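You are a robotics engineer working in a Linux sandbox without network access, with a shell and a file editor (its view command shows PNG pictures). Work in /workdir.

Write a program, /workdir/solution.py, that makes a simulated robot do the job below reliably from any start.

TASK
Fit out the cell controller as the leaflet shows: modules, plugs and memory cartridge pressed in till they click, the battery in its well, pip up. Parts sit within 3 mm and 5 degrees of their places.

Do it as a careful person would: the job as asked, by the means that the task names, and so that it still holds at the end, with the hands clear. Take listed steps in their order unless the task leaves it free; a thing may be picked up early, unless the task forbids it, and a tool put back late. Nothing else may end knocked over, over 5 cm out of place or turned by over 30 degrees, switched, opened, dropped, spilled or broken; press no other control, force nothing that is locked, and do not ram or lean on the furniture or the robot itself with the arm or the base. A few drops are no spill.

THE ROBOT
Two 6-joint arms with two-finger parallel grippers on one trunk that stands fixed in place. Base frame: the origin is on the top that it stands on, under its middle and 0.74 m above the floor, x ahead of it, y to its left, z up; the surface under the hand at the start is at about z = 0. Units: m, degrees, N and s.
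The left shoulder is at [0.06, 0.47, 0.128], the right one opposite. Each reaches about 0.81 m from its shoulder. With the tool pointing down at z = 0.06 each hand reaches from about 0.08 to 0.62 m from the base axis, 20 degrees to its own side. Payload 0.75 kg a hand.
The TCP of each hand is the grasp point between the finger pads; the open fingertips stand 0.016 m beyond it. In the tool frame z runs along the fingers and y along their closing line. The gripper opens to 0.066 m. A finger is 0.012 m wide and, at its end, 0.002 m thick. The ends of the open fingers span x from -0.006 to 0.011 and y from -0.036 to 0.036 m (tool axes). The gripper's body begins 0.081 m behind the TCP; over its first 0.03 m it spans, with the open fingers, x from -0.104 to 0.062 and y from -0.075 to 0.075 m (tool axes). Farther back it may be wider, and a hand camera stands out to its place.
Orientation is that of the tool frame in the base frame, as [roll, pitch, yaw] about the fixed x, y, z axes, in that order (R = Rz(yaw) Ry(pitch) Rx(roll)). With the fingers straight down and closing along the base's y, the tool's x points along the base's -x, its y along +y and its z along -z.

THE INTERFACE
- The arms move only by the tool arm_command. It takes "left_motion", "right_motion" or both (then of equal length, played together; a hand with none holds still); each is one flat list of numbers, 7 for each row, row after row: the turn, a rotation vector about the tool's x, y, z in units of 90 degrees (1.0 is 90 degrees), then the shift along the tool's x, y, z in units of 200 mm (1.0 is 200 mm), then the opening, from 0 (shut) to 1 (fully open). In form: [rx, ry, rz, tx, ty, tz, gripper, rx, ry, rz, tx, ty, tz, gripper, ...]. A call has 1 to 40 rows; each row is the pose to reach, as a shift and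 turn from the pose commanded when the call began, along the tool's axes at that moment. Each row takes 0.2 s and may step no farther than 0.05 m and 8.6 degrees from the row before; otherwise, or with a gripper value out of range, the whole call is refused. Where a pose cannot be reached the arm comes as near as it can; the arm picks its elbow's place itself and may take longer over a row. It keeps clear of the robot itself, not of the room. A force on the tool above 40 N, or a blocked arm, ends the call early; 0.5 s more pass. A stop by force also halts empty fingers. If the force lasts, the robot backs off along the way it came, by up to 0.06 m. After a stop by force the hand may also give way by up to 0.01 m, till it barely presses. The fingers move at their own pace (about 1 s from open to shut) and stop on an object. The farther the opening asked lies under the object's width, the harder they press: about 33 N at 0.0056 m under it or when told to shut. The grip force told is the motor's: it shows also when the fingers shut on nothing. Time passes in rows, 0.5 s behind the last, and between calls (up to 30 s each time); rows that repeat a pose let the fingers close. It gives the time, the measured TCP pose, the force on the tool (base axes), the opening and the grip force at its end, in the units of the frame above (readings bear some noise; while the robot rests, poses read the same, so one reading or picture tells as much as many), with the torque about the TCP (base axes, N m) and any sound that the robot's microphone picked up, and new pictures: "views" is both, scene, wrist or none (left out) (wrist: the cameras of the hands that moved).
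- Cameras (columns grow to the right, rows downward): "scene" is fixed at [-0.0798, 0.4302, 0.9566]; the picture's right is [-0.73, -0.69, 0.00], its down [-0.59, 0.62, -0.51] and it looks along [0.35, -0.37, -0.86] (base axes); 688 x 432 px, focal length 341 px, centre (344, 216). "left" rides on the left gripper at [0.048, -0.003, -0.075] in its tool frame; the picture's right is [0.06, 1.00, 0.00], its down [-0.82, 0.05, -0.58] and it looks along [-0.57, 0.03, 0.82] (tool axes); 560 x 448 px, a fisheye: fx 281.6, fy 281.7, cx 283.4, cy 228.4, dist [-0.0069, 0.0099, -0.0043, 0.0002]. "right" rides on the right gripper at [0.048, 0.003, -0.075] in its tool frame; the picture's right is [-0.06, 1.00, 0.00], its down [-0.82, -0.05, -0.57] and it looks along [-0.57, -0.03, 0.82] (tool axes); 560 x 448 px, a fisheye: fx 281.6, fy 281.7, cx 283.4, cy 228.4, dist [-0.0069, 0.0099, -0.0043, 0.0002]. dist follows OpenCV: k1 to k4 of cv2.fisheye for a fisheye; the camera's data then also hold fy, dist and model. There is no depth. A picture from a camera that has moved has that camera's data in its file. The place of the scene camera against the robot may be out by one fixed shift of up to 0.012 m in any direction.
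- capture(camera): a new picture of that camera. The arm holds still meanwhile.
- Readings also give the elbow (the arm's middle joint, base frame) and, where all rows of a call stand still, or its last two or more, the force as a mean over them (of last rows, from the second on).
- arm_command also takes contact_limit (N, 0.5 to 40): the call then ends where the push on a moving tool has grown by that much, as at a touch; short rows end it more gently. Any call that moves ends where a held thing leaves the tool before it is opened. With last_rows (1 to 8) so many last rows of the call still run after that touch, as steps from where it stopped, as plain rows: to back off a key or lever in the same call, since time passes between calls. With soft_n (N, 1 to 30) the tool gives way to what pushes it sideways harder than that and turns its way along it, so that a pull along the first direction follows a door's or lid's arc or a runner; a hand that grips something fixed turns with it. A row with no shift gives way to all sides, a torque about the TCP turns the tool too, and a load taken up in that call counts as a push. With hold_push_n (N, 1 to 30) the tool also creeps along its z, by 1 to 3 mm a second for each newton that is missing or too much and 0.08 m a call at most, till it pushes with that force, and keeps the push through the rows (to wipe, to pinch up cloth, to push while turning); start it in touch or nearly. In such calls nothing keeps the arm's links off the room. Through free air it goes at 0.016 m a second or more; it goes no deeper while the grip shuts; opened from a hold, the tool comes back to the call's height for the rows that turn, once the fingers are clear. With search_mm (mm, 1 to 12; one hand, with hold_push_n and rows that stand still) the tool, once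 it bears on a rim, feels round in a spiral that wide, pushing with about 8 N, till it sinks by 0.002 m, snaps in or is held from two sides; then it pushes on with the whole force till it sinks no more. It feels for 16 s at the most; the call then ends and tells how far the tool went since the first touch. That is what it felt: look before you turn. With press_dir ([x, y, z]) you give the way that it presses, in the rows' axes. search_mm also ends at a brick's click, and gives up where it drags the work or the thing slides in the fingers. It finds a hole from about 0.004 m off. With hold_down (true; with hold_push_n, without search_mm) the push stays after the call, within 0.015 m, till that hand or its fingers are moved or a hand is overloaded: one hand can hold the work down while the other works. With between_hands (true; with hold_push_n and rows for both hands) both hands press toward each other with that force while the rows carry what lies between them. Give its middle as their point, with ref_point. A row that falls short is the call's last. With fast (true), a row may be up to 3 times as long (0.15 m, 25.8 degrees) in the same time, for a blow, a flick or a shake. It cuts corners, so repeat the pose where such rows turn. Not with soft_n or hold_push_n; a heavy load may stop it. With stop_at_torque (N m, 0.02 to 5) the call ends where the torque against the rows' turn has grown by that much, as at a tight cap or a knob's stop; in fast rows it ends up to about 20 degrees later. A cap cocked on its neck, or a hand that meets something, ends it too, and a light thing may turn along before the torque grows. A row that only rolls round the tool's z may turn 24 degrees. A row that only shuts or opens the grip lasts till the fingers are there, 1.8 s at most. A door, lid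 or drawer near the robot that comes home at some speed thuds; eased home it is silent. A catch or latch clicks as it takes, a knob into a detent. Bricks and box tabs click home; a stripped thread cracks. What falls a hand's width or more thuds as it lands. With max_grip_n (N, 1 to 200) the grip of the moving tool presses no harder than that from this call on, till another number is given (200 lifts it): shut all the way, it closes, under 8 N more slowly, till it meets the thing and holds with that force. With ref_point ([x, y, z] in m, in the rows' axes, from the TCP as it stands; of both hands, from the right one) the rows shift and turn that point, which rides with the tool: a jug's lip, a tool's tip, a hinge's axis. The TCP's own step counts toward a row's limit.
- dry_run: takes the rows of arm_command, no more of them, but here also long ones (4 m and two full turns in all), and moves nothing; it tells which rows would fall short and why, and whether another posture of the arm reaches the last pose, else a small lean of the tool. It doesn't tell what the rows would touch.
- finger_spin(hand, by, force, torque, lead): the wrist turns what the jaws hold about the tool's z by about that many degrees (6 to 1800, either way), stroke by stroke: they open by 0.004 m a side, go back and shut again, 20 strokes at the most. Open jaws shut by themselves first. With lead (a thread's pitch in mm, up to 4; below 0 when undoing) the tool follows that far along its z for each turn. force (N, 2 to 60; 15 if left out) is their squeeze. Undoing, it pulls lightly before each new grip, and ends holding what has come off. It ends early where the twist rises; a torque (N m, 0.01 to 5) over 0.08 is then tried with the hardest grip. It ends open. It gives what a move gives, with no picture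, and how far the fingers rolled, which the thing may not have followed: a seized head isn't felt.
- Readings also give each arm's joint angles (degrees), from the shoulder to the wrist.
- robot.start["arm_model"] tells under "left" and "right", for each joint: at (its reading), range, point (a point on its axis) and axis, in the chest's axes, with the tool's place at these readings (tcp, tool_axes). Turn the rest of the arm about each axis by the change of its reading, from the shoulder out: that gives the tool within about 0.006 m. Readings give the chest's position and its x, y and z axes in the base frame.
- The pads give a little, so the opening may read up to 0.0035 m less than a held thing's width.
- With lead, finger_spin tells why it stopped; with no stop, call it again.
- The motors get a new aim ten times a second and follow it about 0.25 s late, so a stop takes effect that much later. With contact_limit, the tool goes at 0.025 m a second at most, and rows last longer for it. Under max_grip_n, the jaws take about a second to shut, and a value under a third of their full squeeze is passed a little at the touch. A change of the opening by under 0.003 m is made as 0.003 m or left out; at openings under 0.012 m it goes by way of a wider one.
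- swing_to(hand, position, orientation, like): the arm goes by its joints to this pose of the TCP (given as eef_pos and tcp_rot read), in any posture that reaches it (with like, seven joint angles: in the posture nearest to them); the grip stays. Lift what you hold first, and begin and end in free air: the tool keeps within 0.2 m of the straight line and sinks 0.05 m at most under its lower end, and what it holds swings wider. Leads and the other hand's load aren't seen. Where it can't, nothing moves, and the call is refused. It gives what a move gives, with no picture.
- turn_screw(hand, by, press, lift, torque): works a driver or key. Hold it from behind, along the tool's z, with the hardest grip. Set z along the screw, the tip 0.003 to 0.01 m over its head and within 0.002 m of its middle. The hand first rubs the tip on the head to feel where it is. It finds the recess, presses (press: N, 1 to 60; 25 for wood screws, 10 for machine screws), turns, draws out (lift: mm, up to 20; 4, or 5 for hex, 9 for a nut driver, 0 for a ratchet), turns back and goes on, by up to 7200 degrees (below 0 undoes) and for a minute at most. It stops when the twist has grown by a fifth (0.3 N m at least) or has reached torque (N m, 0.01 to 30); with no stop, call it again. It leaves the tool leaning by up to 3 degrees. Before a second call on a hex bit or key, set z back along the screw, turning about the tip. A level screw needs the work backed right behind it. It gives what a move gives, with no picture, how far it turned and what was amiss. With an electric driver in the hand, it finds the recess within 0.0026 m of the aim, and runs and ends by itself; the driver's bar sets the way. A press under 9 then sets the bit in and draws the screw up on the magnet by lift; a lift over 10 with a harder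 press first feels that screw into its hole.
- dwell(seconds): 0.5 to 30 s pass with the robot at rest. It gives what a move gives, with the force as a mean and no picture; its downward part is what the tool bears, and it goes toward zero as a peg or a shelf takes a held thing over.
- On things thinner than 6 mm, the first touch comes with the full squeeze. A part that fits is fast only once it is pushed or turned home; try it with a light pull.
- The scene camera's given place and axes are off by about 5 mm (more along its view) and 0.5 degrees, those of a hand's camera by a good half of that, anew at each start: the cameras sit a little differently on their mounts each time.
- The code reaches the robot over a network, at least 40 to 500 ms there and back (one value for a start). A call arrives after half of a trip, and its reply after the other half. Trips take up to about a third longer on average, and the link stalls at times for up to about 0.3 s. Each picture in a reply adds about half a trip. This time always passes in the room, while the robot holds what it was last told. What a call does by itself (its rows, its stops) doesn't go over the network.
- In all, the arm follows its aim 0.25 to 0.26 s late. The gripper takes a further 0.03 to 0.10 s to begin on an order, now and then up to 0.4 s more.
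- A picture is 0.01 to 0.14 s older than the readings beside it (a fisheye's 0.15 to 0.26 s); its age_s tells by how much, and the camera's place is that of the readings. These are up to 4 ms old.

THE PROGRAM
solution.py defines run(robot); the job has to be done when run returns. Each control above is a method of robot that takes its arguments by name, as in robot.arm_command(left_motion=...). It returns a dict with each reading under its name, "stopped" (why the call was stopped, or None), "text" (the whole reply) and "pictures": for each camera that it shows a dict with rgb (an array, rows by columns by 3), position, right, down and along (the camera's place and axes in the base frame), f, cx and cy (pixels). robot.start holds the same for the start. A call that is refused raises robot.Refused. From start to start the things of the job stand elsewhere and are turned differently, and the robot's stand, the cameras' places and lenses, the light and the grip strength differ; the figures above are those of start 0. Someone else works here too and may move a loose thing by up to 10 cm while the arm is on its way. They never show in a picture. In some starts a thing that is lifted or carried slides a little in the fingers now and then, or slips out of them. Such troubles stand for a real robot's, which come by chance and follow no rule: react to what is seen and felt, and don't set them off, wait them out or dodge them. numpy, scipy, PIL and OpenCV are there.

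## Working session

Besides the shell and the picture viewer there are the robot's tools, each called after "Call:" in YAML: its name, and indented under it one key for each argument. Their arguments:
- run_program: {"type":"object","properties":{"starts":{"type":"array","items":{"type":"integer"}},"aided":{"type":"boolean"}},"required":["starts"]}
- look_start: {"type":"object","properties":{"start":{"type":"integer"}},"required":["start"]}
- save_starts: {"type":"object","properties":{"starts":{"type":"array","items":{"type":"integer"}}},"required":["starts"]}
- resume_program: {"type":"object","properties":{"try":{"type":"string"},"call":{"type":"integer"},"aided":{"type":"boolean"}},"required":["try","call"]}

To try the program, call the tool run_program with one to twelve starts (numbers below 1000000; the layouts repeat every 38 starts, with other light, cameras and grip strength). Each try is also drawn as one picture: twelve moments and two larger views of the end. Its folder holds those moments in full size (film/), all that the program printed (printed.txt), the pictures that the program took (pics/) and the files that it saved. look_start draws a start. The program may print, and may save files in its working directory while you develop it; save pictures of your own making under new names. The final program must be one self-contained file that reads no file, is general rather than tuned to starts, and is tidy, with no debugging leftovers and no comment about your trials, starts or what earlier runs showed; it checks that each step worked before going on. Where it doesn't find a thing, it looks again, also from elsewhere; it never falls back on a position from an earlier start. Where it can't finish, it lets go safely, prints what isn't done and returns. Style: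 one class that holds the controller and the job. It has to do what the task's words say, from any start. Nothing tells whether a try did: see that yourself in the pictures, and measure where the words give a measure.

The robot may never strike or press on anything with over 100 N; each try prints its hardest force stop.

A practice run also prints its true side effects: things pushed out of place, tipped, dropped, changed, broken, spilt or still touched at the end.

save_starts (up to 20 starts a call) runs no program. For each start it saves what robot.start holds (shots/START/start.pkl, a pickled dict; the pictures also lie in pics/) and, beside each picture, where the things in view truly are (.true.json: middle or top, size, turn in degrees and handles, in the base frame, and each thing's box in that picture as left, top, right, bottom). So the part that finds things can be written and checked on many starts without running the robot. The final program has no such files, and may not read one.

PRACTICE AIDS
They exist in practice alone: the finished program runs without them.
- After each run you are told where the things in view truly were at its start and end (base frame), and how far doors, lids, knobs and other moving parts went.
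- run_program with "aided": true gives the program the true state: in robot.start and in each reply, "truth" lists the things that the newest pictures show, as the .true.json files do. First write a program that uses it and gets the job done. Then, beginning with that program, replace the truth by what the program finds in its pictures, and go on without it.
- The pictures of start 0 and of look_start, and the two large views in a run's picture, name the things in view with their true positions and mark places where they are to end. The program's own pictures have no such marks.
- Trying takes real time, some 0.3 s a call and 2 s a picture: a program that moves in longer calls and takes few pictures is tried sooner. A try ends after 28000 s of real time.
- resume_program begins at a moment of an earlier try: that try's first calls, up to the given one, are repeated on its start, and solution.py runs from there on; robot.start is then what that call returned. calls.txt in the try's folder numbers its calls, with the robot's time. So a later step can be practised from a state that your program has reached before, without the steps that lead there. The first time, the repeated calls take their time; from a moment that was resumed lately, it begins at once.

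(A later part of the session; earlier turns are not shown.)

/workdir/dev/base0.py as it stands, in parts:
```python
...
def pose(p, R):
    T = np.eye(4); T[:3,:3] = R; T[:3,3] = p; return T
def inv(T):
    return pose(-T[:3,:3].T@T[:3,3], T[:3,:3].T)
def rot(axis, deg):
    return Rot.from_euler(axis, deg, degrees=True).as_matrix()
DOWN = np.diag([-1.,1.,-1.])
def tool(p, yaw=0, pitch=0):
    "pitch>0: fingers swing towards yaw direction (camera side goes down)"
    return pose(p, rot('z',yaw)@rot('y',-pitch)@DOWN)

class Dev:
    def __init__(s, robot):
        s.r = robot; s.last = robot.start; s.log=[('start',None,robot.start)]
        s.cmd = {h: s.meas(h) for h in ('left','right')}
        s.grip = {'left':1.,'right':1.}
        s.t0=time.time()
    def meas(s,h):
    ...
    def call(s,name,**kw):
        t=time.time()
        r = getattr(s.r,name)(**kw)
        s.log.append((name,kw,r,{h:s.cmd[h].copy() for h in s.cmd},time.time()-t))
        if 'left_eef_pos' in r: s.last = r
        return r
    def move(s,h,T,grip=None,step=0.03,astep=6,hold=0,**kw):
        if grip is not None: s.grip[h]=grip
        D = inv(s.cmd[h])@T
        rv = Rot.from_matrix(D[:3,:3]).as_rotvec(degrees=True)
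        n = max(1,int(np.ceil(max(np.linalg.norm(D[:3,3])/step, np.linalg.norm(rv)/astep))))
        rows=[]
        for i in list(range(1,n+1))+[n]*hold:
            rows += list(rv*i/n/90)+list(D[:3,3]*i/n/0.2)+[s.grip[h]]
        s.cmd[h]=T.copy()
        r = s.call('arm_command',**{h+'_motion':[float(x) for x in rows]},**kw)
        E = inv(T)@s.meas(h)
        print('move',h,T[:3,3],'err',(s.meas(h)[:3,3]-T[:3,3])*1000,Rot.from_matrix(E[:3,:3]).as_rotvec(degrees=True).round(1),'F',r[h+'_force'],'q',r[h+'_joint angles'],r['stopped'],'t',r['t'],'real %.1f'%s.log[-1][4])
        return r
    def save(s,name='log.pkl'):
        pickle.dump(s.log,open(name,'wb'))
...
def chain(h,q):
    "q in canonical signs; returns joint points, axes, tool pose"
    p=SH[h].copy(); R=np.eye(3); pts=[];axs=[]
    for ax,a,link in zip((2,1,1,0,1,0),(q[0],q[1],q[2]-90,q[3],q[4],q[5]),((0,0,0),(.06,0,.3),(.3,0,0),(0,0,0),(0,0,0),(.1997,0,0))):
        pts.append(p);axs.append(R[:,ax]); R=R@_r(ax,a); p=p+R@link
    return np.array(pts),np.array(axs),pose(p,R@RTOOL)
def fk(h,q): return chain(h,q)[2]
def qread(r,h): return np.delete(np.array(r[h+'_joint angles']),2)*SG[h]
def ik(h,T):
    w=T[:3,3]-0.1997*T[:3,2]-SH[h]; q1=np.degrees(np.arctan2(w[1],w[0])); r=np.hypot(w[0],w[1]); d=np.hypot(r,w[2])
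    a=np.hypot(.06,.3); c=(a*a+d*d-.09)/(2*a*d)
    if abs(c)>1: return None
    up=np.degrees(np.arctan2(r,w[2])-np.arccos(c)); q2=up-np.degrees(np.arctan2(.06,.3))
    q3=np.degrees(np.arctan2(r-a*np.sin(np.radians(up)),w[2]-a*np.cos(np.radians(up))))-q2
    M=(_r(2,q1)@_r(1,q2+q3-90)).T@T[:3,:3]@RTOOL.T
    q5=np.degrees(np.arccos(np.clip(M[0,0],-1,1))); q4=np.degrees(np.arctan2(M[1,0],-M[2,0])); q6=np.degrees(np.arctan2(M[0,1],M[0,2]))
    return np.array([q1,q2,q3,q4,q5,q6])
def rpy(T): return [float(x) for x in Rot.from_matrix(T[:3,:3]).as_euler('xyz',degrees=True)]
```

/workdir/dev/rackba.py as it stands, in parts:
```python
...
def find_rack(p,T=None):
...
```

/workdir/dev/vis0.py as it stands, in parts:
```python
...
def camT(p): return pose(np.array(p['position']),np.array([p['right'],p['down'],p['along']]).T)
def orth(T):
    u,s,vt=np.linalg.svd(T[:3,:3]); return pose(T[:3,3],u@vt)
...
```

```bash
cd /workdir; ls runs; head -40 runs/006*/printed.txt | cut -c1-900
```

```text
002_start1
004_start0
005_start0
006_start1
006_start2
006_start3
==> runs/006_start1/printed.txt <==
swing [-0.5  0.9 -3.4] [ 0.2798  0.9706 -0.1292  0.      0.2586  0.1798] 1.8 None
t: 1.8
left_eef_pos: [0.3042, 0.1806, 0.2852]
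left_tcp_rot: [179.5, -0.5, 179.9]
left_force: [-1.0, 1.4, -1.6]
left_torque: [-0.11, 0.03, -0.02]
left_grip_width: 0.0659
left_gripper_force: 0.0
left_joint angles: [49.8, 5.5, 0.0, 72.2, 0.1, 103.0, 49.6]
left_elbow: [0.117, 0.403, 0.4211]
right_eef_pos: [0.2495, -0.2991, 0.1966]
right_tcp_rot: [-179.3, -0.8, -180.0]
right_force: [3.9, 4.6, 2.5]
right_torque: [-0.13, 0.2, -0.01]
right_grip_width: 0.0659
right_gripper_force: 0.1
right_joint angles: [42.1, -18.5, 0.0, 115.3, 0.0, 84.3, 42.0]
right_elbow: [0.031, -0.496, 0.431]
chest position: [-0.0, 0.0, 0.128]
chest axes: [[1.0, 0.0, 0.0], [0.0, 1.0, 0.0], [0.0, 0.0, 1.0]]
{'stopped': None, 'text': 'right hand would fall short: row 2 (row 2: the arm is stretched; short by 0.276 m and 0.0 degrees; no clear posture reaches the last pose from here)', 'right hand would fall short': 'row 2 (row 2: the arm is stretched; short by 0.276 m and 0.0 degrees; no clear posture reaches the last pose from here)', 'truth': [{'name': 'backup battery', 'centre': [0.118, 0.17, 0.013], 'size': [0.014, 0.014, 0.025], 'yaw': -84.0, 'tilt': 0, 'foot_top_z': [0.0, 0.025]}, {'name': 'power module', 'centre': [0.35, 0.156, 0.022], 'size': [0.044, 0.052, 0.058], 'yaw': -74.0, 'tilt': 90, 'foot_top_z': [0.0, 0.044]}, {'name': 'processor module', 'centre': [0.43, 0.332, 0.022], 'size': [0.044, 0.052, 0.058], 'yaw': -140.0, 'tilt': 90, 'foot_top_z': [0.0, 0.044]}, {'name': 'input module', 'centre': [0.284, 0.252, 0.013], 'size': [0.026, 0.052, 0.058], 'yaw': 108.0, 'tilt': 90, 'foot_to
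{'stopped': None, 'text': 'every row is in reach', 'every row is in reach': '', 'truth': [{'name': 'backup battery', 'centre': [0.118, 0.17, 0.013], 'size': [0.014, 0.014, 0.025], 'yaw': -84.0, 'tilt': 0, 'foot_top_z': [0.0, 0.025]}, {'name': 'power module', 'centre': [0.35, 0.156, 0.022], 'size': [0.044, 0.052, 0.058], 'yaw': -74.0, 'tilt': 90, 'foot_top_z': [0.0, 0.044]}, {'name': 'processor module', 'centre': [0.43, 0.332, 0.022], 'size': [0.044, 0.052, 0.058], 'yaw': -140.0, 'tilt': 90, 'foot_top_z': [0.0, 0.044]}, {'name': 'input module', 'centre': [0.284, 0.252, 0.013], 'size': [0.026, 0.052, 0.058], 'yaw': 108.0, 'tilt': 90, 'foot_top_z': [0.0, 0.026]}, {'name': 'output module', 'centre': [0.287, -0.261, 0.013], 'size': [0.026, 0.052, 0.058], 'yaw': 150.0, 'tilt': 90, 'foot_top_z': [0.0, 0.026]}, {'name': 'analogue module', 'centre': [0.407, -0.375, 0.013], 'size': [0.026, 0.052, 
swing [-0.4 -1.5 -3.7] [-0.1798  0.8706 -0.0292 -0.1     0.0586  0.0202] 4.0 None
swing [-1.4  0.2  0. ] [-0.1798 -0.0016  0.0594 -0.1     0.1422  0.0202] 5.2 None
move left [0.2589 0.3002 0.1496] err [-4.3097  2.089  -4.2368] [-0.6  1.   0.3] F [-5.0, 3.8, -2.3] q [42.0, -16.5, 0.0, 123.5, -1.6, 73.6, 41.9] None t 6.1 real 0.7
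move left [0.2368 0.2998 0.1516] err [ 1.1188 -1.0634 -3.663 ] [-0.5  0.3  0.2] F [5.1, -6.0, 0.2] q [40.3, -17.1, 0.0, 123.7, 4.6, 76.3, 41.4] None t 7.5 real 0.7
move left [0.254  0.2935 0.1495] err [-3.0538  3.1589 -4.6507] [-0.7  1.1 -0. ] F [-3.3, 3.9, -1.0] q [41.9, -16.7, 0.0, 123.7, 0.5, 73.0, 41.8] None t 9.0 real 0.8
move left [0.2361 0.2939 0.1491] err [ 2.113   0.5554 -4.2561] [-0.4  0.5 -0.5] F [5.9, -5.1, 0.9] q [42.9, -17.9, 0.0, 124.8, 2.2, 73.6, 37.0] None t 10.2 real 0.6
move left [0.2542 0.2979 0.1476] err [-4.1665  2.4024 -6.5215] [-0.5  1.1  0.3] F [-4.9, 4.5, -1.2] q [40.9, -16.8, 0.0, 124.6, 1.2, 72.6, 39.5] None t 11.3 real 0.6
move left [0.2507 0.3124 0.1555] err [-0.9871  0.7443 -6.7066] [-0.5  1.2 -0.2] F [3.6, -3.1, -1.3] q [41.5, -18.4, 0.0, 124.6, -2.4, 75.0, 37.5] None t 12.7 real 1.0
move left [0.2421 0.2937 0.1503] err [-2.0325  4.7177 -5.4502] [-1.3  0.6  0.1] F [-3.5, 4.4, -2.8] q [42.7, -17.2, 0.0, 124.2, 1.2, 74.9, 40.3] None t 13.7 real 0.6
move left [0.2447 0.3079 0.1467] err [-1.3694 -0.5711 -4.5298] [-0.5  1.  -0.1] F [5.9, -5.5, 1.8] q [41.5, -17.8, 0.0, 125.2, 0.2, 74.3, 39.3] None t 14.8 real 0.6
move left [0.2525 0.2987 0.1453] err [-4.0773  3.1349 -5.2422] [-0.6  0.8  0.1] F [-3.4, 4.4, -1.3] q [42.5, -16.8, 0.0, 124.8, -1.0, 72.8, 40.5] None t 16.2 real 0.7
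move left [0.2374 0.3194 0.1509] err [ 0.1885 -0.0636 -3.8019] [-0.1  0.5  0. ] F [6.2, -4.2, 1.1] q [43.2, -19.0, 0.0, 125.5, -3.4, 77.4, 41.8] None t 17.1 real 0.5
move left [0.2512 0.3019 0.1501] err [-4.9368  4.5117 -5.5245] [-1.   0.9  0.3] F [-4.8, 3.9, -2.1] q [41.7, -17.3, 0.0, 124.4, -0.5, 74.8, 41.2] None t 27.8 real 0.6
move left [0.2525 0.3038 0.1503] err [-4.3684  2.215  -4.8641] [-0.4  0.7 -0.1] F [-4.0, 2.4, -1.3] q [41.6, -17.2, 0.0, 124.1, -0.6, 74.7, 41.2] None t 28.8 real 0.7
move left [0.2537 0.3057 0.1504] err [-4.0946  1.8102 -4.8188] [-0.1  0.4  0.1] F [-4.7, 2.7, -3.5] q [41.3, -17.2, 0.0, 124.1, -1.0, 74.8, 40.6] None t 29.7 real 0.5
move left [0.2549 0.3076 0.1506] err [-3.7152  1.1976 -4.8886] [-0.4  0.7 -0.2] F [-4.9, 3.0, -3.0] q [41.3, -16.6, 0.0, 123.5, -1.4, 75.5, 40.6] None t 30.7 real 0.5
move left [0.2561 0.3095 0.1508] err [-3.6301  1.0773 -4.7737] [-0.2  0.5  0. ] F [-3.6, 3.3, -3.5] q [41.0, -16.6, 0.0, 123.4, -1.8, 75.7, 39.9] None t 31.6 real 0.5
move left [0.2573 0.3115 0.151 ] err [-3.7391  0.8497 -5.474 ] [-0.3  0.7  0.2] F [-4.5, 3.5, -4.3] q [40.8, -16.1, 0.0, 123.2, -2.2, 76.2, 39.3] None t 32.6 real 0.5

==> runs/006_start2/printed.txt <==
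swing [ 0.2  0.9 -3.4] [-0.0202  0.9706 -0.2292  0.1     0.2586 -0.0202] 1.8 None
t: 1.8
left_eef_pos: [0.3365, 0.1032, 0.2597]
left_tcp_rot: [179.3, -0.7, 179.6]
left_force: [-3.1, 3.6, -2.3]
left_torque: [-0.12, -0.19, 0.04]
left_grip_width: 0.066
left_gripper_force: 0.2
left_joint angles: [52.9, 23.4, 0.0, 51.2, 0.2, 106.5, 52.5]
left_elbow: [0.1652, 0.3311, 0.3802]
right_eef_pos: [0.2502, -0.2991, 0.1966]
right_tcp_rot: [-179.3, -0.8, 179.9]
right_force: [5.8, 4.9, 3.4]
right_torque: [-0.15, 0.11, 0.01]
right_grip_width: 0.066
right_gripper_force: 0.0
right_joint angles: [41.8, -18.5, 0.0, 115.2, 0.1, 84.3, 41.8]
right_elbow: [0.0309, -0.4961, 0.4309]
chest position: [0.0, -0.0001, 0.128]
chest axes: [[1.0, 0.0, 0.0], [0.0, 1.0, 0.0], [0.0, 0.0, 1.0]]
{'stopped': None, 'text': 'right hand would fall short: row 2 (row 2: the arm is stretched; short by 0.276 m and 0.0 degrees; no clear posture reaches the last pose from here)', 'right hand would fall short': 'row 2 (row 2: the arm is stretched; short by 0.276 m and 0.0 degrees; no clear posture reaches the last pose from here)', 'truth': [{'name': 'backup battery', 'centre': [0.318, 0.112, 0.013], 'size': [0.014, 0.014, 0.025], 'yaw': 52.0, 'tilt': 0, 'foot_top_z': [0.0, 0.025]}, {'name': 'power module', 'centre': [0.174, 0.329, 0.022], 'size': [0.044, 0.052, 0.058], 'yaw': 76.0, 'tilt': 90, 'foot_top_z': [0.0, 0.044]}, {'name': 'processor module', 'centre': [0.376, 0.261, 0.022], 'size': [0.044, 0.052, 0.058], 'yaw': 107.0, 'tilt': 90, 'foot_top_z': [0.0, 0.044]}, {'name': 'input module', 'centre': [0.169, 0.166, 0.013], 'size': [0.026, 0.052, 0.058], 'yaw': 52.0, 'tilt': 90, 'foot_top
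{'stopped': None, 'text': 'every row is in reach', 'every row is in reach': '', 'truth': [{'name': 'backup battery', 'centre': [0.318, 0.112, 0.013], 'size': [0.014, 0.014, 0.025], 'yaw': 52.0, 'tilt': 0, 'foot_top_z': [0.0, 0.025]}, {'name': 'power module', 'centre': [0.174, 0.329, 0.022], 'size': [0.044, 0.052, 0.058], 'yaw': 76.0, 'tilt': 90, 'foot_top_z': [0.0, 0.044]}, {'name': 'processor module', 'centre': [0.376, 0.261, 0.022], 'size': [0.044, 0.052, 0.058], 'yaw': 107.0, 'tilt': 90, 'foot_top_z': [0.0, 0.044]}, {'name': 'input module', 'centre': [0.169, 0.166, 0.013], 'size': [0.026, 0.052, 0.058], 'yaw': 52.0, 'tilt': 90, 'foot_top_z': [0.0, 0.026]}, {'name': 'output module', 'centre': [0.423, -0.143, 0.013], 'size': [0.026, 0.052, 0.058], 'yaw': -88.0, 'tilt': 90, 'foot_top_z': [0.0, 0.026]}, {'name': 'analogue module', 'centre': [0.23, -0.472, 0.013], 'size': [0.026, 0.052, 0.
swing [-0.2 -1.4 -3.9] [-0.1798  1.0706 -0.2292 -0.1     0.2586 -0.1798] 4.9 None
swing [-1.4 -0.6  0.2] [-0.2798  0.1984 -0.2406 -0.1     0.4422 -0.1798] 6.2 None
move left [0.2589 0.3002 0.1496] err [-3.3097  1.789  -3.7368] [-0.2  0.9 -0.3] F [-2.3, 1.9, 1.3] q [41.7, -16.6, 0.0, 123.4, -1.3, 73.5, 42.1] None t 7.3 real 0.8
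move left [0.2368 0.2998 0.1516] err [ 1.4188 -1.1634 -3.663 ] [-0.4  0.3 -0. ] F [4.3, -5.7, 1.1] q [40.3, -17.1, 0.0, 123.6, 4.6, 76.3, 41.5] None t 8.8 real 0.8
move left [0.254  0.2935 0.1495] err [-2.2538  2.7589 -2.9507] [-0.3  0.7 -0. ] F [-2.8, 2.9, -1.4] q [41.9, -16.9, 0.0, 123.7, 0.4, 72.7, 41.8] None t 10.4 real 0.9
move left [0.2361 0.2939 0.1491] err [ 1.913   0.7554 -4.4561] [-0.3  0.5 -0.2] F [5.7, -4.9, 0.0] q [42.8, -17.9, 0.0, 124.8, 2.2, 73.6, 36.6] None t 11.7 real 0.7
move left [0.2542 0.2979 0.1476] err [-3.5665  3.2024 -4.6215] [-0.5  0.8  0.4] F [-2.7, 2.0, -0.9] q [40.8, -17.1, 0.0, 124.4, 1.0, 72.8, 39.4] None t 13.0 real 0.8
move left [0.2507 0.3124 0.1555] err [-1.8871  0.9443 -5.1066] [-0.4  1.3 -0.4] F [2.2, -1.2, -3.3] q [41.4, -18.7, 0.0, 124.4, -2.2, 75.4, 37.6] None t 14.5 real 0.7
move left [0.2421 0.2937 0.1503] err [-3.2325  4.1177 -3.7502] [-1.   0.8  0. ] F [-5.1, 3.8, -2.2] q [42.8, -17.4, 0.0, 124.0, 1.5, 75.2, 40.4] None t 15.6 real 0.6
move left [0.2447 0.3079 0.1467] err [-2.8694 -0.8711 -4.9298] [-0.3  0.8 -0.3] F [4.6, -4.9, 1.8] q [41.8, -18.2, 0.0, 125.6, 0.2, 74.0, 39.9] None t 16.9 real 0.7
move left [0.2525 0.2987 0.1453] err [-4.8773  2.8349 -6.3422] [-0.6  1.1  0.1] F [-4.0, 4.9, -2.0] q [42.6, -16.7, 0.0, 124.9, -0.9, 72.8, 40.5] None t 18.3 real 0.9
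move left [0.2374 0.3194 0.1509] err [ 0.5885 -1.3636 -3.6019] [-0.1  0.7  0. ] F [5.3, -4.5, 0.3] q [43.2, -18.8, 0.0, 125.2, -3.2, 77.5, 41.8] None t 19.4 real 0.6
move left [0.2512 0.3019 0.1501] err [-4.1368  3.6117 -4.5245] [-0.9  0.9  0.2] F [-4.1, 3.6, -2.8] q [41.8, -17.3, 0.0, 124.1, -0.5, 74.9, 41.4] None t 30.6 real 0.9
move left [0.2525 0.3038 0.1503] err [-3.6684  1.615  -4.5641] [-0.3  0.8 -0.2] F [-2.6, 2.2, -0.7] q [41.4, -17.0, 0.0, 123.9, -0.4, 74.8, 41.1] None t 31.7 real 0.6
move left [0.2537 0.3057 0.1504] err [-3.8946  0.9102 -5.3188] [-0.1  0.8  0. ] F [-3.5, 4.1, -3.2] q [41.3, -16.8, 0.0, 123.8, -0.8, 75.0, 40.6] None t 32.8 real 0.6
move left [0.2549 0.3076 0.1506] err [-3.9152  0.6976 -4.9886] [-0.2  0.8  0.1] F [-4.4, 3.2, -3.4] q [41.2, -16.6, 0.0, 123.6, -1.2, 75.4, 40.1] None t 33.9 real 0.6
move left [0.2561 0.3095 0.1508] err [-3.1301  1.2773 -4.7737] [-0.3  0.8 -0.2] F [-4.9, 3.8, -3.3] q [40.8, -16.3, 0.0, 123.2, -1.7, 75.9, 40.0] None t 35.0 real 0.6
move left [0.2573 0.3115 0.151 ] err [-3.8391  1.1497 -4.874 ] [-0.4  0.7 -0.2] F [-4.7, 3.2, -3.0] q [40.8, -16.2, 0.0, 123.1, -2.2, 76.3, 39.7] None t 36.1 real 0.7

==> runs/006_start3/printed.txt <==
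swing [ 0.2  1.3 -3.9] [ 0.0798  1.0706 -0.1292  0.1     0.1586  0.0798] 1.8 None
t: 1.8
left_eef_pos: [0.3209, 0.1457, 0.2147]
left_tcp_rot: [179.3, -0.5, 179.8]
left_force: [-2.7, 2.7, -1.9]
left_torque: [-0.17, -0.07, -0.01]
left_grip_width: 0.066
left_gripper_force: 0.1
left_joint angles: [51.2, 11.8, 0.0, 77.3, 0.0, 91.9, 50.9]
left_elbow: [0.1351, 0.377, 0.4098]
right_eef_pos: [0.2502, -0.2987, 0.1961]
right_tcp_rot: [-179.4, -0.8, 180.0]
right_force: [4.3, 5.7, 3.5]
right_torque: [-0.14, 0.19, -0.01]
right_grip_width: 0.066
right_gripper_force: 0.1
right_joint angles: [41.9, -18.4, 0.0, 115.3, 0.1, 84.2, 41.9]
right_elbow: [0.0311, -0.4959, 0.431]
chest position: [-0.0002, 0.0001, 0.1282]
chest axes: [[1.0, 0.0, 0.0], [0.0, 1.0, 0.0], [0.0, 0.0, 1.0]]
{'stopped': None, 'text': 'right hand would fall short: row 2 (row 2: the arm is stretched; short by 0.276 m and 0.0 degrees; no clear posture reaches the last pose from here)', 'right hand would fall short': 'row 2 (row 2: the arm is stretched; short by 0.276 m and 0.0 degrees; no clear posture reaches the last pose from here)', 'truth': [{'name': 'backup battery', 'centre': [0.381, 0.391, 0.013], 'size': [0.014, 0.014, 0.025], 'yaw': -153.0, 'tilt': 0, 'foot_top_z': [0.0, 0.025]}, {'name': 'power module', 'centre': [0.279, 0.297, 0.022], 'size': [0.044, 0.052, 0.058], 'yaw': 109.0, 'tilt': 90, 'foot_top_z': [0.0, 0.044]}, {'name': 'processor module', 'centre': [0.093, -0.086, 0.022], 'size': [0.044, 0.052, 0.058], 'yaw': 22.0, 'tilt': 90, 'foot_top_z': [0.0, 0.044]}, {'name': 'input module', 'centre': [0.164, 0.03, 0.013], 'size': [0.026, 0.052, 0.058], 'yaw': 102.0, 'tilt': 90, 'foot_
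{'stopped': None, 'text': 'every row is in reach', 'every row is in reach': '', 'truth': [{'name': 'backup battery', 'centre': [0.381, 0.391, 0.013], 'size': [0.014, 0.014, 0.025], 'yaw': -153.0, 'tilt': 0, 'foot_top_z': [0.0, 0.025]}, {'name': 'power module', 'centre': [0.279, 0.297, 0.022], 'size': [0.044, 0.052, 0.058], 'yaw': 109.0, 'tilt': 90, 'foot_top_z': [0.0, 0.044]}, {'name': 'processor module', 'centre': [0.093, -0.086, 0.022], 'size': [0.044, 0.052, 0.058], 'yaw': 22.0, 'tilt': 90, 'foot_top_z': [0.0, 0.044]}, {'name': 'input module', 'centre': [0.164, 0.03, 0.013], 'size': [0.026, 0.052, 0.058], 'yaw': 102.0, 'tilt': 90, 'foot_top_z': [0.0, 0.026]}, {'name': 'output module', 'centre': [0.142, -0.341, 0.013], 'size': [0.026, 0.052, 0.058], 'yaw': 12.0, 'tilt': 90, 'foot_top_z': [0.0, 0.026]}, {'name': 'analogue module', 'centre': [0.301, -0.401, 0.013], 'size': [0.026, 0.052,
swing [ 0.3 -1.1 -3.7] [-0.1798  1.0706 -0.2292 -0.      0.3586 -0.1798] 4.0 None
swing [-0.6 -0.3  0. ] [-0.0798  0.1984 -0.2406 -0.      0.4422 -0.1798] 5.1 None
move left [0.2589 0.3002 0.1496] err [-3.0097  1.289  -3.1368] [-0.2  0.7  0.1] F [-2.1, 1.7, 1.2] q [41.7, -16.6, 0.0, 123.4, -1.4, 73.3, 41.8] None t 6.1 real 0.6
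move left [0.2368 0.2998 0.1516] err [ 0.3188 -1.4634 -4.663 ] [-0.6  0.6  0.1] F [5.7, -6.0, -0.1] q [40.4, -16.8, 0.0, 123.6, 4.7, 76.5, 41.5] None t 7.4 real 0.6
move left [0.254  0.2935 0.1495] err [-2.8538  2.4589 -2.9507] [-0.3  0.5 -0.1] F [-2.1, 0.9, 0.4] q [42.0, -17.1, 0.0, 123.7, 0.4, 72.7, 42.1] None t 8.9 real 0.7
move left [0.2361 0.2939 0.1491] err [ 1.613   0.1554 -3.5561] [-0.3  0.3 -0.4] F [6.1, -5.1, 0.8] q [43.1, -18.0, 0.0, 124.8, 2.1, 73.6, 37.1] None t 10.1 real 0.7
move left [0.2542 0.2979 0.1476] err [-5.0665  1.7024 -4.6215] [-0.4  1.   0.2] F [-5.2, 3.6, -1.4] q [41.1, -17.1, 0.0, 124.5, 1.3, 72.8, 39.8] None t 11.3 real 0.7
move left [0.2507 0.3124 0.1555] err [-1.5871  0.1443 -5.8066] [-0.7  1.  -0.5] F [3.9, -2.0, -1.8] q [41.9, -18.6, 0.0, 124.5, -2.7, 75.2, 38.2] None t 12.6 real 0.6
move left [0.2421 0.2937 0.1503] err [-2.7325  3.4177 -5.2502] [-1.   0.7  0. ] F [-3.1, 4.7, -1.5] q [42.9, -17.2, 0.0, 124.1, 1.4, 74.8, 40.5] None t 13.5 real 0.4
move left [0.2447 0.3079 0.1467] err [-1.0694 -1.9711 -4.6298] [-0.6  1.1 -0.3] F [5.1, -4.4, 2.5] q [41.7, -17.5, 0.0, 125.0, 0.1, 74.4, 39.9] None t 14.7 real 0.6
move left [0.2525 0.2987 0.1453] err [-5.0773  1.9349 -4.9422] [-0.4  1.2 -0. ] F [-4.4, 5.5, -2.5] q [42.6, -16.8, 0.0, 124.7, -0.7, 73.1, 40.6] None t 16.0 real 0.6
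move left [0.2374 0.3194 0.1509] err [ 0.1885 -2.3636 -3.0019] [-0.4  0.7  0. ] F [6.3, -4.6, 1.2] q [43.6, -18.6, 0.0, 125.0, -3.5, 77.8, 42.3] None t 16.9 real 0.6
move left [0.2512 0.3019 0.1501] err [-4.7368  2.9117 -4.8245] [-1.1  0.8  0.3] F [-5.0, 3.7, -2.6] q [42.1, -17.2, 0.0, 124.0, -0.7, 74.9, 41.6] None t 27.5 real 0.6
move left [0.2525 0.3038 0.1503] err [-3.7684  1.115  -4.4641] [-0.6  0.8  0.1] F [-4.2, 4.3, -3.4] q [41.8, -16.9, 0.0, 123.8, -0.7, 74.9, 41.2] None t 28.4 real 0.5
move left [0.2537 0.3057 0.1504] err [-4.0946  0.6102 -4.6188] [-0.3  0.5 -0.1] F [-4.4, 3.2, -3.2] q [41.6, -16.9, 0.0, 123.7, -1.1, 75.0, 41.1] None t 29.3 real 0.5
move left [0.2549 0.3076 0.1506] err [-3.6152  0.5976 -4.7886] [-0.1  0.3 -0. ] F [-4.8, 3.1, -2.4] q [41.4, -16.8, 0.0, 123.7, -1.5, 75.1, 40.5] None t 30.2 real 0.5
move left [0.2561 0.3095 0.1508] err [-3.4301  1.0773 -4.8737] [-0.3  0.6 -0.3] F [-4.8, 3.4, -4.0] q [41.0, -16.5, 0.0, 123.4, -1.8, 75.8, 40.3] None t 31.2 real 0.5
move left [0.2573 0.3115 0.151 ] err [-3.2391  0.7497 -4.574 ] [-0.2  0.5 -0.1] F [-5.9, 3.8, -3.3] q [40.8, -16.3, 0.0, 123.2, -2.2, 76.1, 39.7] None t 32.1 real 0.5
```

```bash
cd /workdir; python3 - <<'E'
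import sys; sys.path.insert(0,'dev')
from vis0 import *
np.set_printoptions(precision=2,suppress=True,linewidth=200,floatmode='fixed',sign=' ')
L=pickle.load(open('runs/006_start1/log.pkl','rb'))
prev=None
for i,l in enumerate(L[1:62],1):
    r=l[2]
    if 'left_eef_pos' not in r or i<33: continue
    h='left'
    T=pose(r[h+'_eef_pos'],Rot.from_euler('xyz',r[h+'_tcp_rot'],degrees=True).as_matrix())
    qc=ik(h,l[3][h]); q=qread(r,h); q2=ik(h,T)
    print(i,l[0][:5],'dcmd',qc-prev if prev is not None else 0,'q-cmd',q-qc,'ik-q',q2-q); prev=qc
E
```

```text
33 swing dcmd 0 q-cmd [ 0.15  0.24  1.22 -0.00 -0.56  0.05] ik-q [-0.03 -0.11  0.12 -0.01 -0.01 -0.03]
34 arm_c dcmd [-0.45 -0.99  0.29  0.88  1.34 -0.87] q-cmd [ 0.20  1.23  0.43 -0.18 -0.01  0.32] ik-q [-0.02 -0.10  0.20 -0.03 -0.07 -0.09]
35 arm_c dcmd [-0.97  1.68  1.23  3.76 -4.84  0.69] q-cmd [ 0.07  0.44 -0.10 -0.14  0.33 -0.18] ik-q [ 0.04 -0.10  0.11  0.03 -0.04 -0.06]
36 arm_c dcmd [ 2.21 -0.85 -1.35 -6.54  4.19  1.85] q-cmd [ 0.06  1.40  0.54  0.00 -0.06  0.17] ik-q [-0.02 -0.14  0.23 -0.02 -0.10 -0.05]
37 arm_c dcmd [ 0.84  2.08  0.62 -0.64  1.99 -4.56] q-cmd [-0.19  0.71 -0.18  0.34  0.15  0.03] ik-q [-0.02 -0.18  0.22 -0.01 -0.09 -0.08]
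38 arm_c dcmd [-0.97 -2.80 -0.15  1.20 -3.18  2.15] q-cmd [ 0.18  2.02  0.07  0.04  0.34 -0.12] ik-q [ 0.05 -0.08  0.22 -0.10 -0.09 -0.01]
39 arm_c dcmd [ 0.29 -0.73 -1.17 -3.60 -1.88 -0.06] q-cmd [-0.11  2.25  0.54  0.54  0.51 -0.07] ik-q [-0.06 -0.21  0.20 -0.02 -0.18 -0.05]
40 arm_c dcmd [-1.74  1.87  0.28  5.84  2.99  0.51] q-cmd [ 0.03  0.47  0.26 -0.40 -0.38 -0.08] ik-q [ 0.05 -0.12  0.13 -0.02 -0.02 -0.09]
41 arm_c dcmd [ 2.62  0.39  1.79 -2.48 -0.18 -2.76] q-cmd [-0.19  0.58 -0.13  0.28  0.20 -0.02] ik-q [-0.03 -0.21  0.23  0.02 -0.18 -0.04]
42 arm_c dcmd [-0.84 -1.17 -2.04 -0.13 -1.41  4.09] q-cmd [ 0.25  1.75  0.61  0.11  0.30 -0.11] ik-q [-0.05 -0.14  0.17  0.03 -0.05 -0.07]
43 arm_c dcmd [-0.00 -1.34 -0.13  0.92  2.62 -1.49] q-cmd [ 0.26  2.30  0.64 -0.41 -0.31  0.49] ik-q [-0.03 -0.13  0.08 -0.07 -0.02 -0.04]
44 dwell dcmd [ 0.00  0.00  0.00  0.00  0.00  0.00] q-cmd [ 0.26  2.10  0.64 -0.41 -0.21  0.49] ik-q [-0.05 -0.07  0.07 -0.03 -0.11 -0.06]
45 dwell dcmd [ 0.00  0.00  0.00  0.00  0.00  0.00] q-cmd [ 0.26  2.00  0.54 -0.41 -0.21  0.49] ik-q [-0.06 -0.10  0.18  0.02 -0.12 -0.08]
46 dwell dcmd [ 0.00  0.00  0.00  0.00  0.00  0.00] q-cmd [ 0.26  1.90  0.54 -0.41 -0.21  0.49] ik-q [ 0.00 -0.10  0.06 -0.02  0.01 -0.01]
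47 arm_c dcmd [-0.79  2.06  0.42  1.19 -1.25  0.84] q-cmd [ 0.25  0.34  0.12 -0.20  0.04 -0.15] ik-q [-0.03 -0.10  0.17  0.02 -0.07  0.04]
48 arm_c dcmd [ 0.20  0.20 -0.20  0.40  0.40  0.40] q-cmd [-0.05  0.34  0.32 -0.10 -0.36 -0.25] ik-q [ 0.02 -0.11  0.09  0.06 -0.02 -0.05]
49 arm_c dcmd [ 0.20  0.20 -0.20  0.40  0.40  0.40] q-cmd [-0.25  0.54  0.52 -0.10 -0.06 -0.15] ik-q [ 0.06 -0.04 -0.02 -0.00 -0.01 -0.04]
50 arm_c dcmd [ 0.20  0.20 -0.20  0.40  0.40  0.40] q-cmd [-0.15  0.44  0.52 -0.40  0.04 -0.35] ik-q [ 0.05 -0.10  0.19 -0.04 -0.02  0.05]
51 arm_c dcmd [ 0.20  0.20 -0.20  0.40  0.40  0.40] q-cmd [-0.15  0.44  0.72 -0.30 -0.36 -0.05] ik-q [-0.01 -0.21  0.24 -0.01 -0.10 -0.06]
52 arm_c dcmd [ 0.20  0.20 -0.20  0.40  0.40  0.40] q-cmd [-0.25  0.54  0.72 -0.10 -0.16 -0.35] ik-q [-0.00 -0.16  0.22 -0.00 -0.13  0.01]
53 arm_c dcmd [ 0.20  0.20 -0.20  0.40  0.40  0.40] q-cmd [-0.25  0.54  0.72 -0.30 -0.06 -0.35] ik-q [ 0.02 -0.18  0.21  0.06 -0.18 -0.07]
54 arm_c dcmd [-0.20 -0.20  0.20 -0.40 -0.40 -0.40] q-cmd [-0.05  0.74  0.42  0.10  0.14  0.05] ik-q [ 0.04 -0.04  0.08  0.01  0.02 -0.05]
55 arm_c dcmd [-0.20 -0.20  0.20 -0.40 -0.40 -0.40] q-cmd [ 0.15  0.94  0.22  0.20  0.24 -0.05] ik-q [ 0.00 -0.08  0.17 -0.05 -0.10 -0.07]
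56 arm_c dcmd [-0.20 -0.20  0.20 -0.40 -0.40 -0.40] q-cmd [ 0.15  1.14  0.02  0.30  0.54  0.15] ik-q [ 0.01 -0.05  0.12 -0.03 -0.06 -0.05]
57 arm_c dcmd [-0.20 -0.20  0.20 -0.40 -0.40 -0.40] q-cmd [ 0.15  1.34 -0.18  0.20  0.54  0.35] ik-q [ 0.03 -0.06  0.15  0.04 -0.01 -0.10]
58 arm_c dcmd [-0.20 -0.20  0.20 -0.40 -0.40 -0.40] q-cmd [ 0.15  1.54 -0.08  0.30  0.14 -0.05] ik-q [-0.07 -0.07  0.12  0.03  0.01 -0.08]
59 arm_c dcmd [-0.20 -0.20  0.20 -0.40 -0.40 -0.40] q-cmd [ 0.05  1.74  0.12  0.40  0.34  0.15] ik-q [ 0.04 -0.15  0.20 -0.08 -0.10 -0.05]
60 arm_c dcmd [-0.20 -0.20  0.20 -0.40 -0.40 -0.40] q-cmd [ 0.15  1.94  0.02  0.20  0.44 -0.05] ik-q [ 0.04 -0.19  0.16  0.00 -0.13  0.00]
61 swing dcmd [ -10.55  -29.65   46.65   34.36   -4.94 -140.52] q-cmd [ 0.19  1.39 -0.12 -0.46  0.28  0.47] ik-q [ 0.03 -0.09  0.03  0.01  0.01 -0.06]
```

```bash
cd /workdir; df -h /workdir /tmp | cat; sed -i 's/(.06,0,.3)/(.05955,0,.3)/; s/np.hypot(.06,.3)/np.hypot(.05955,.3)/; s/np.arctan2(.06,.3)/np.arctan2(.05955,.3)/' dev/base0.py
sed -i "s/^        print('move'/        if s.verbose: print('move'/; s/^        s.t0=time.time()/        s.t0=time.time(); s.verbose=False/" dev/base0.py
python3 - <<'E'
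import sys; sys.path.insert(0,'dev')
from rackba import *
out={}
for s in range(38):
    d=pickle.load(open(f'shots/{s}/start.pkl','rb')); res=[]
    for h in ('left','right'):
        p=d['pictures'][h]; T,v=find_rack(p); W=orth(camT(p))@T
        res.append((v,W[0,3],W[1,3],np.degrees(np.arctan2(W[1,0],W[0,0]))))
    b=max(res); out[s]=[round(float(x),3) for x in b]
print(out)
E
cat > dev/e4.py <<'E'
def run(robot):
    d=Dev(robot); rng=np.random.default_rng(1)
    TR={t['name']:t for t in robot.start['truth']}
    lf=TR['leaflet']; a=np.radians(lf['yaw']+90); u=np.array([np.cos(a),np.sin(a),0])
    c=np.array([0.29,lf['centre'][1]*0.4,0])
    body=np.array([[x,y,z] for x in(-.104,.062) for y in(-.075,.075) for z in(-.081,-.14)]+[[0,0,.016]])
    def ok(h,q):
        T=fk(h,q); B=body@T[:3,:3].T+T[:3,3]
        return B[:,2].min()>0.07 and ((B-lf['centre'])@u+0.096-0.36*B[:,2]).max()<-0.03 and np.hypot(B[:,0],B[:,1]).min()>0.09
    def path(h,q):
        q0=ik(h,d.cmd[h]); n=int(np.ceil(abs(q-q0).max()/4.5))+1
        return [q0+(q-q0)*i/n for i in range(1,n+1)]
    def go(h,q,**kw):
        Q=path(h,q)+[q]; rows=[]
        for k in Q:
            D=inv(d.cmd[h])@fk(h,k); rows+=list(Rot.from_matrix(D[:3,:3]).as_rotvec(degrees=True)/90)+list(D[:3,3]/.2)+[1.]
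        d.cmd[h]=fk(h,q)
        return d.call('arm_command',**{h+'_motion':[float(x) for x in rows]},**kw)
    def swing(h,T):
        d.cmd[h]=T.copy(); d.call('swing_to',hand=h,position=[float(x) for x in T[:3,3]],orientation=rpy(T))
    try:
        swing('right',tool([0.25,-0.4,0.22],0,0)); swing('left',tool([0.25,0.4,0.22],0,0))
        for h,sg in (('left',1),('right',-1)):
            n=0
            for tries in range(20000):
                p=c+[rng.uniform(-.14,.1),sg*rng.uniform(-.08,.3),rng.uniform(.08,.28)]
                T=pose(p,rot('z',rng.uniform(-180,180))@rot('x',rng.uniform(-20,20))@rot('y',rng.uniform(-50,35))@DOWN)
                q=ik(h,T)
                if q is None or not(20<q[2]<150 and 15<q[4]<120 and abs(q[3])<80 and abs(q[5])<165): continue
                v=(c-T[:3,3]-T[:3,:3]@[.048,0,-.075])@T[:3,:3]; v/=np.linalg.norm(v)
                if v@[-.2,0,.98]<0.96 and not(v@[-.57,0,.82]>.97): continue
                Q=path(h,q)
                if len(Q)>30 or not all(ok(h,k) for k in Q): continue
                try: go(h,q,views='wrist')
                except robot.Refused as e: print(e); break
                n+=1
                if n==28: break
            swing(h,tool([0.25,0.4*sg,0.22],0,0))
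    finally:
        d.save()
E
cat dev/base0.py dev/e4.py > solution.py
```

```text
Filesystem      Size  Used Avail Use% Mounted on
/dev/vda        252G  1.7G   80G   2% /
/dev/vda        252G  1.7G   80G   2% /
{0: [0.149, 0.301, 0.026, -94.0], 1: [0.15, 0.293, -0.049, -90.0], 2: [0.152, 0.274, -0.066, -90.0], 3: [0.15, 0.259, -0.075, -98.0], 4: [0.141, 0.291, 0.021, -90.0], 5: [0.032, 0.295, 0.191, -110.0], 6: [0.148, 0.424, 0.073, -82.0], 7: [0.151, 0.299, 0.037, -90.0], 8: [0.031, 0.389, -0.163, -90.0], 9: [0.151, 0.298, 0.025, -90.0], 10: [0.151, 0.299, 0.082, -88.0], 11: [0.144, 0.295, -0.068, -88.0], 12: [0.144, 0.23, 0.035, -90.0], 13: [0.148, 0.32, 0.011, -90.0], 14: [0.147, 0.285, 0.04, -90.0], 15: [0.117, 0.307, -0.066, -96.0], 16: [0.149, 0.238, -0.012, -90.0], 17: [0.143, 0.247, 0.031, -90.0], 18: [0.149, 0.284, 0.034, -92.0], 19: [0.143, 0.276, 0.019, -92.0], 20: [0.14, 0.302, -0.072, -92.0], 21: [0.144, 0.241, -0.017, -90.0], 22: [0.03, 0.232, -0.196, -90.0], 23: [0.15, 0.307, 0.035, -90.0], 24: [0.153, 0.426, 0.066, -82.0], 25: [0.149, 0.282, -0.07, -90.0], 26: [0.148, 0.283, 0.011, -90.0], 27: [0.153, 0.288, -0.082, -90.0], 28: [0.145, 0.241, -0.008, -92.0], 29: [0.15, 0.293, 0.037, -90.0], 30: [0.153, 0.292, 0.039, -90.0], 31: [0.152, 0.285, 0.015, -90.0], 32: [0.142, 0.241, -0.012, -92.0], 33: [0.045, 0.249, -0.068, -82.0], 34: [0.149, 0.294, 0.035, -90.0], 35: [0.147, 0.363, -0.106, -80.0], 36: [0.15, 0.285, -0.073, -90.0], 37: [0.15, 0.3, 0.039, -90.0]}
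```

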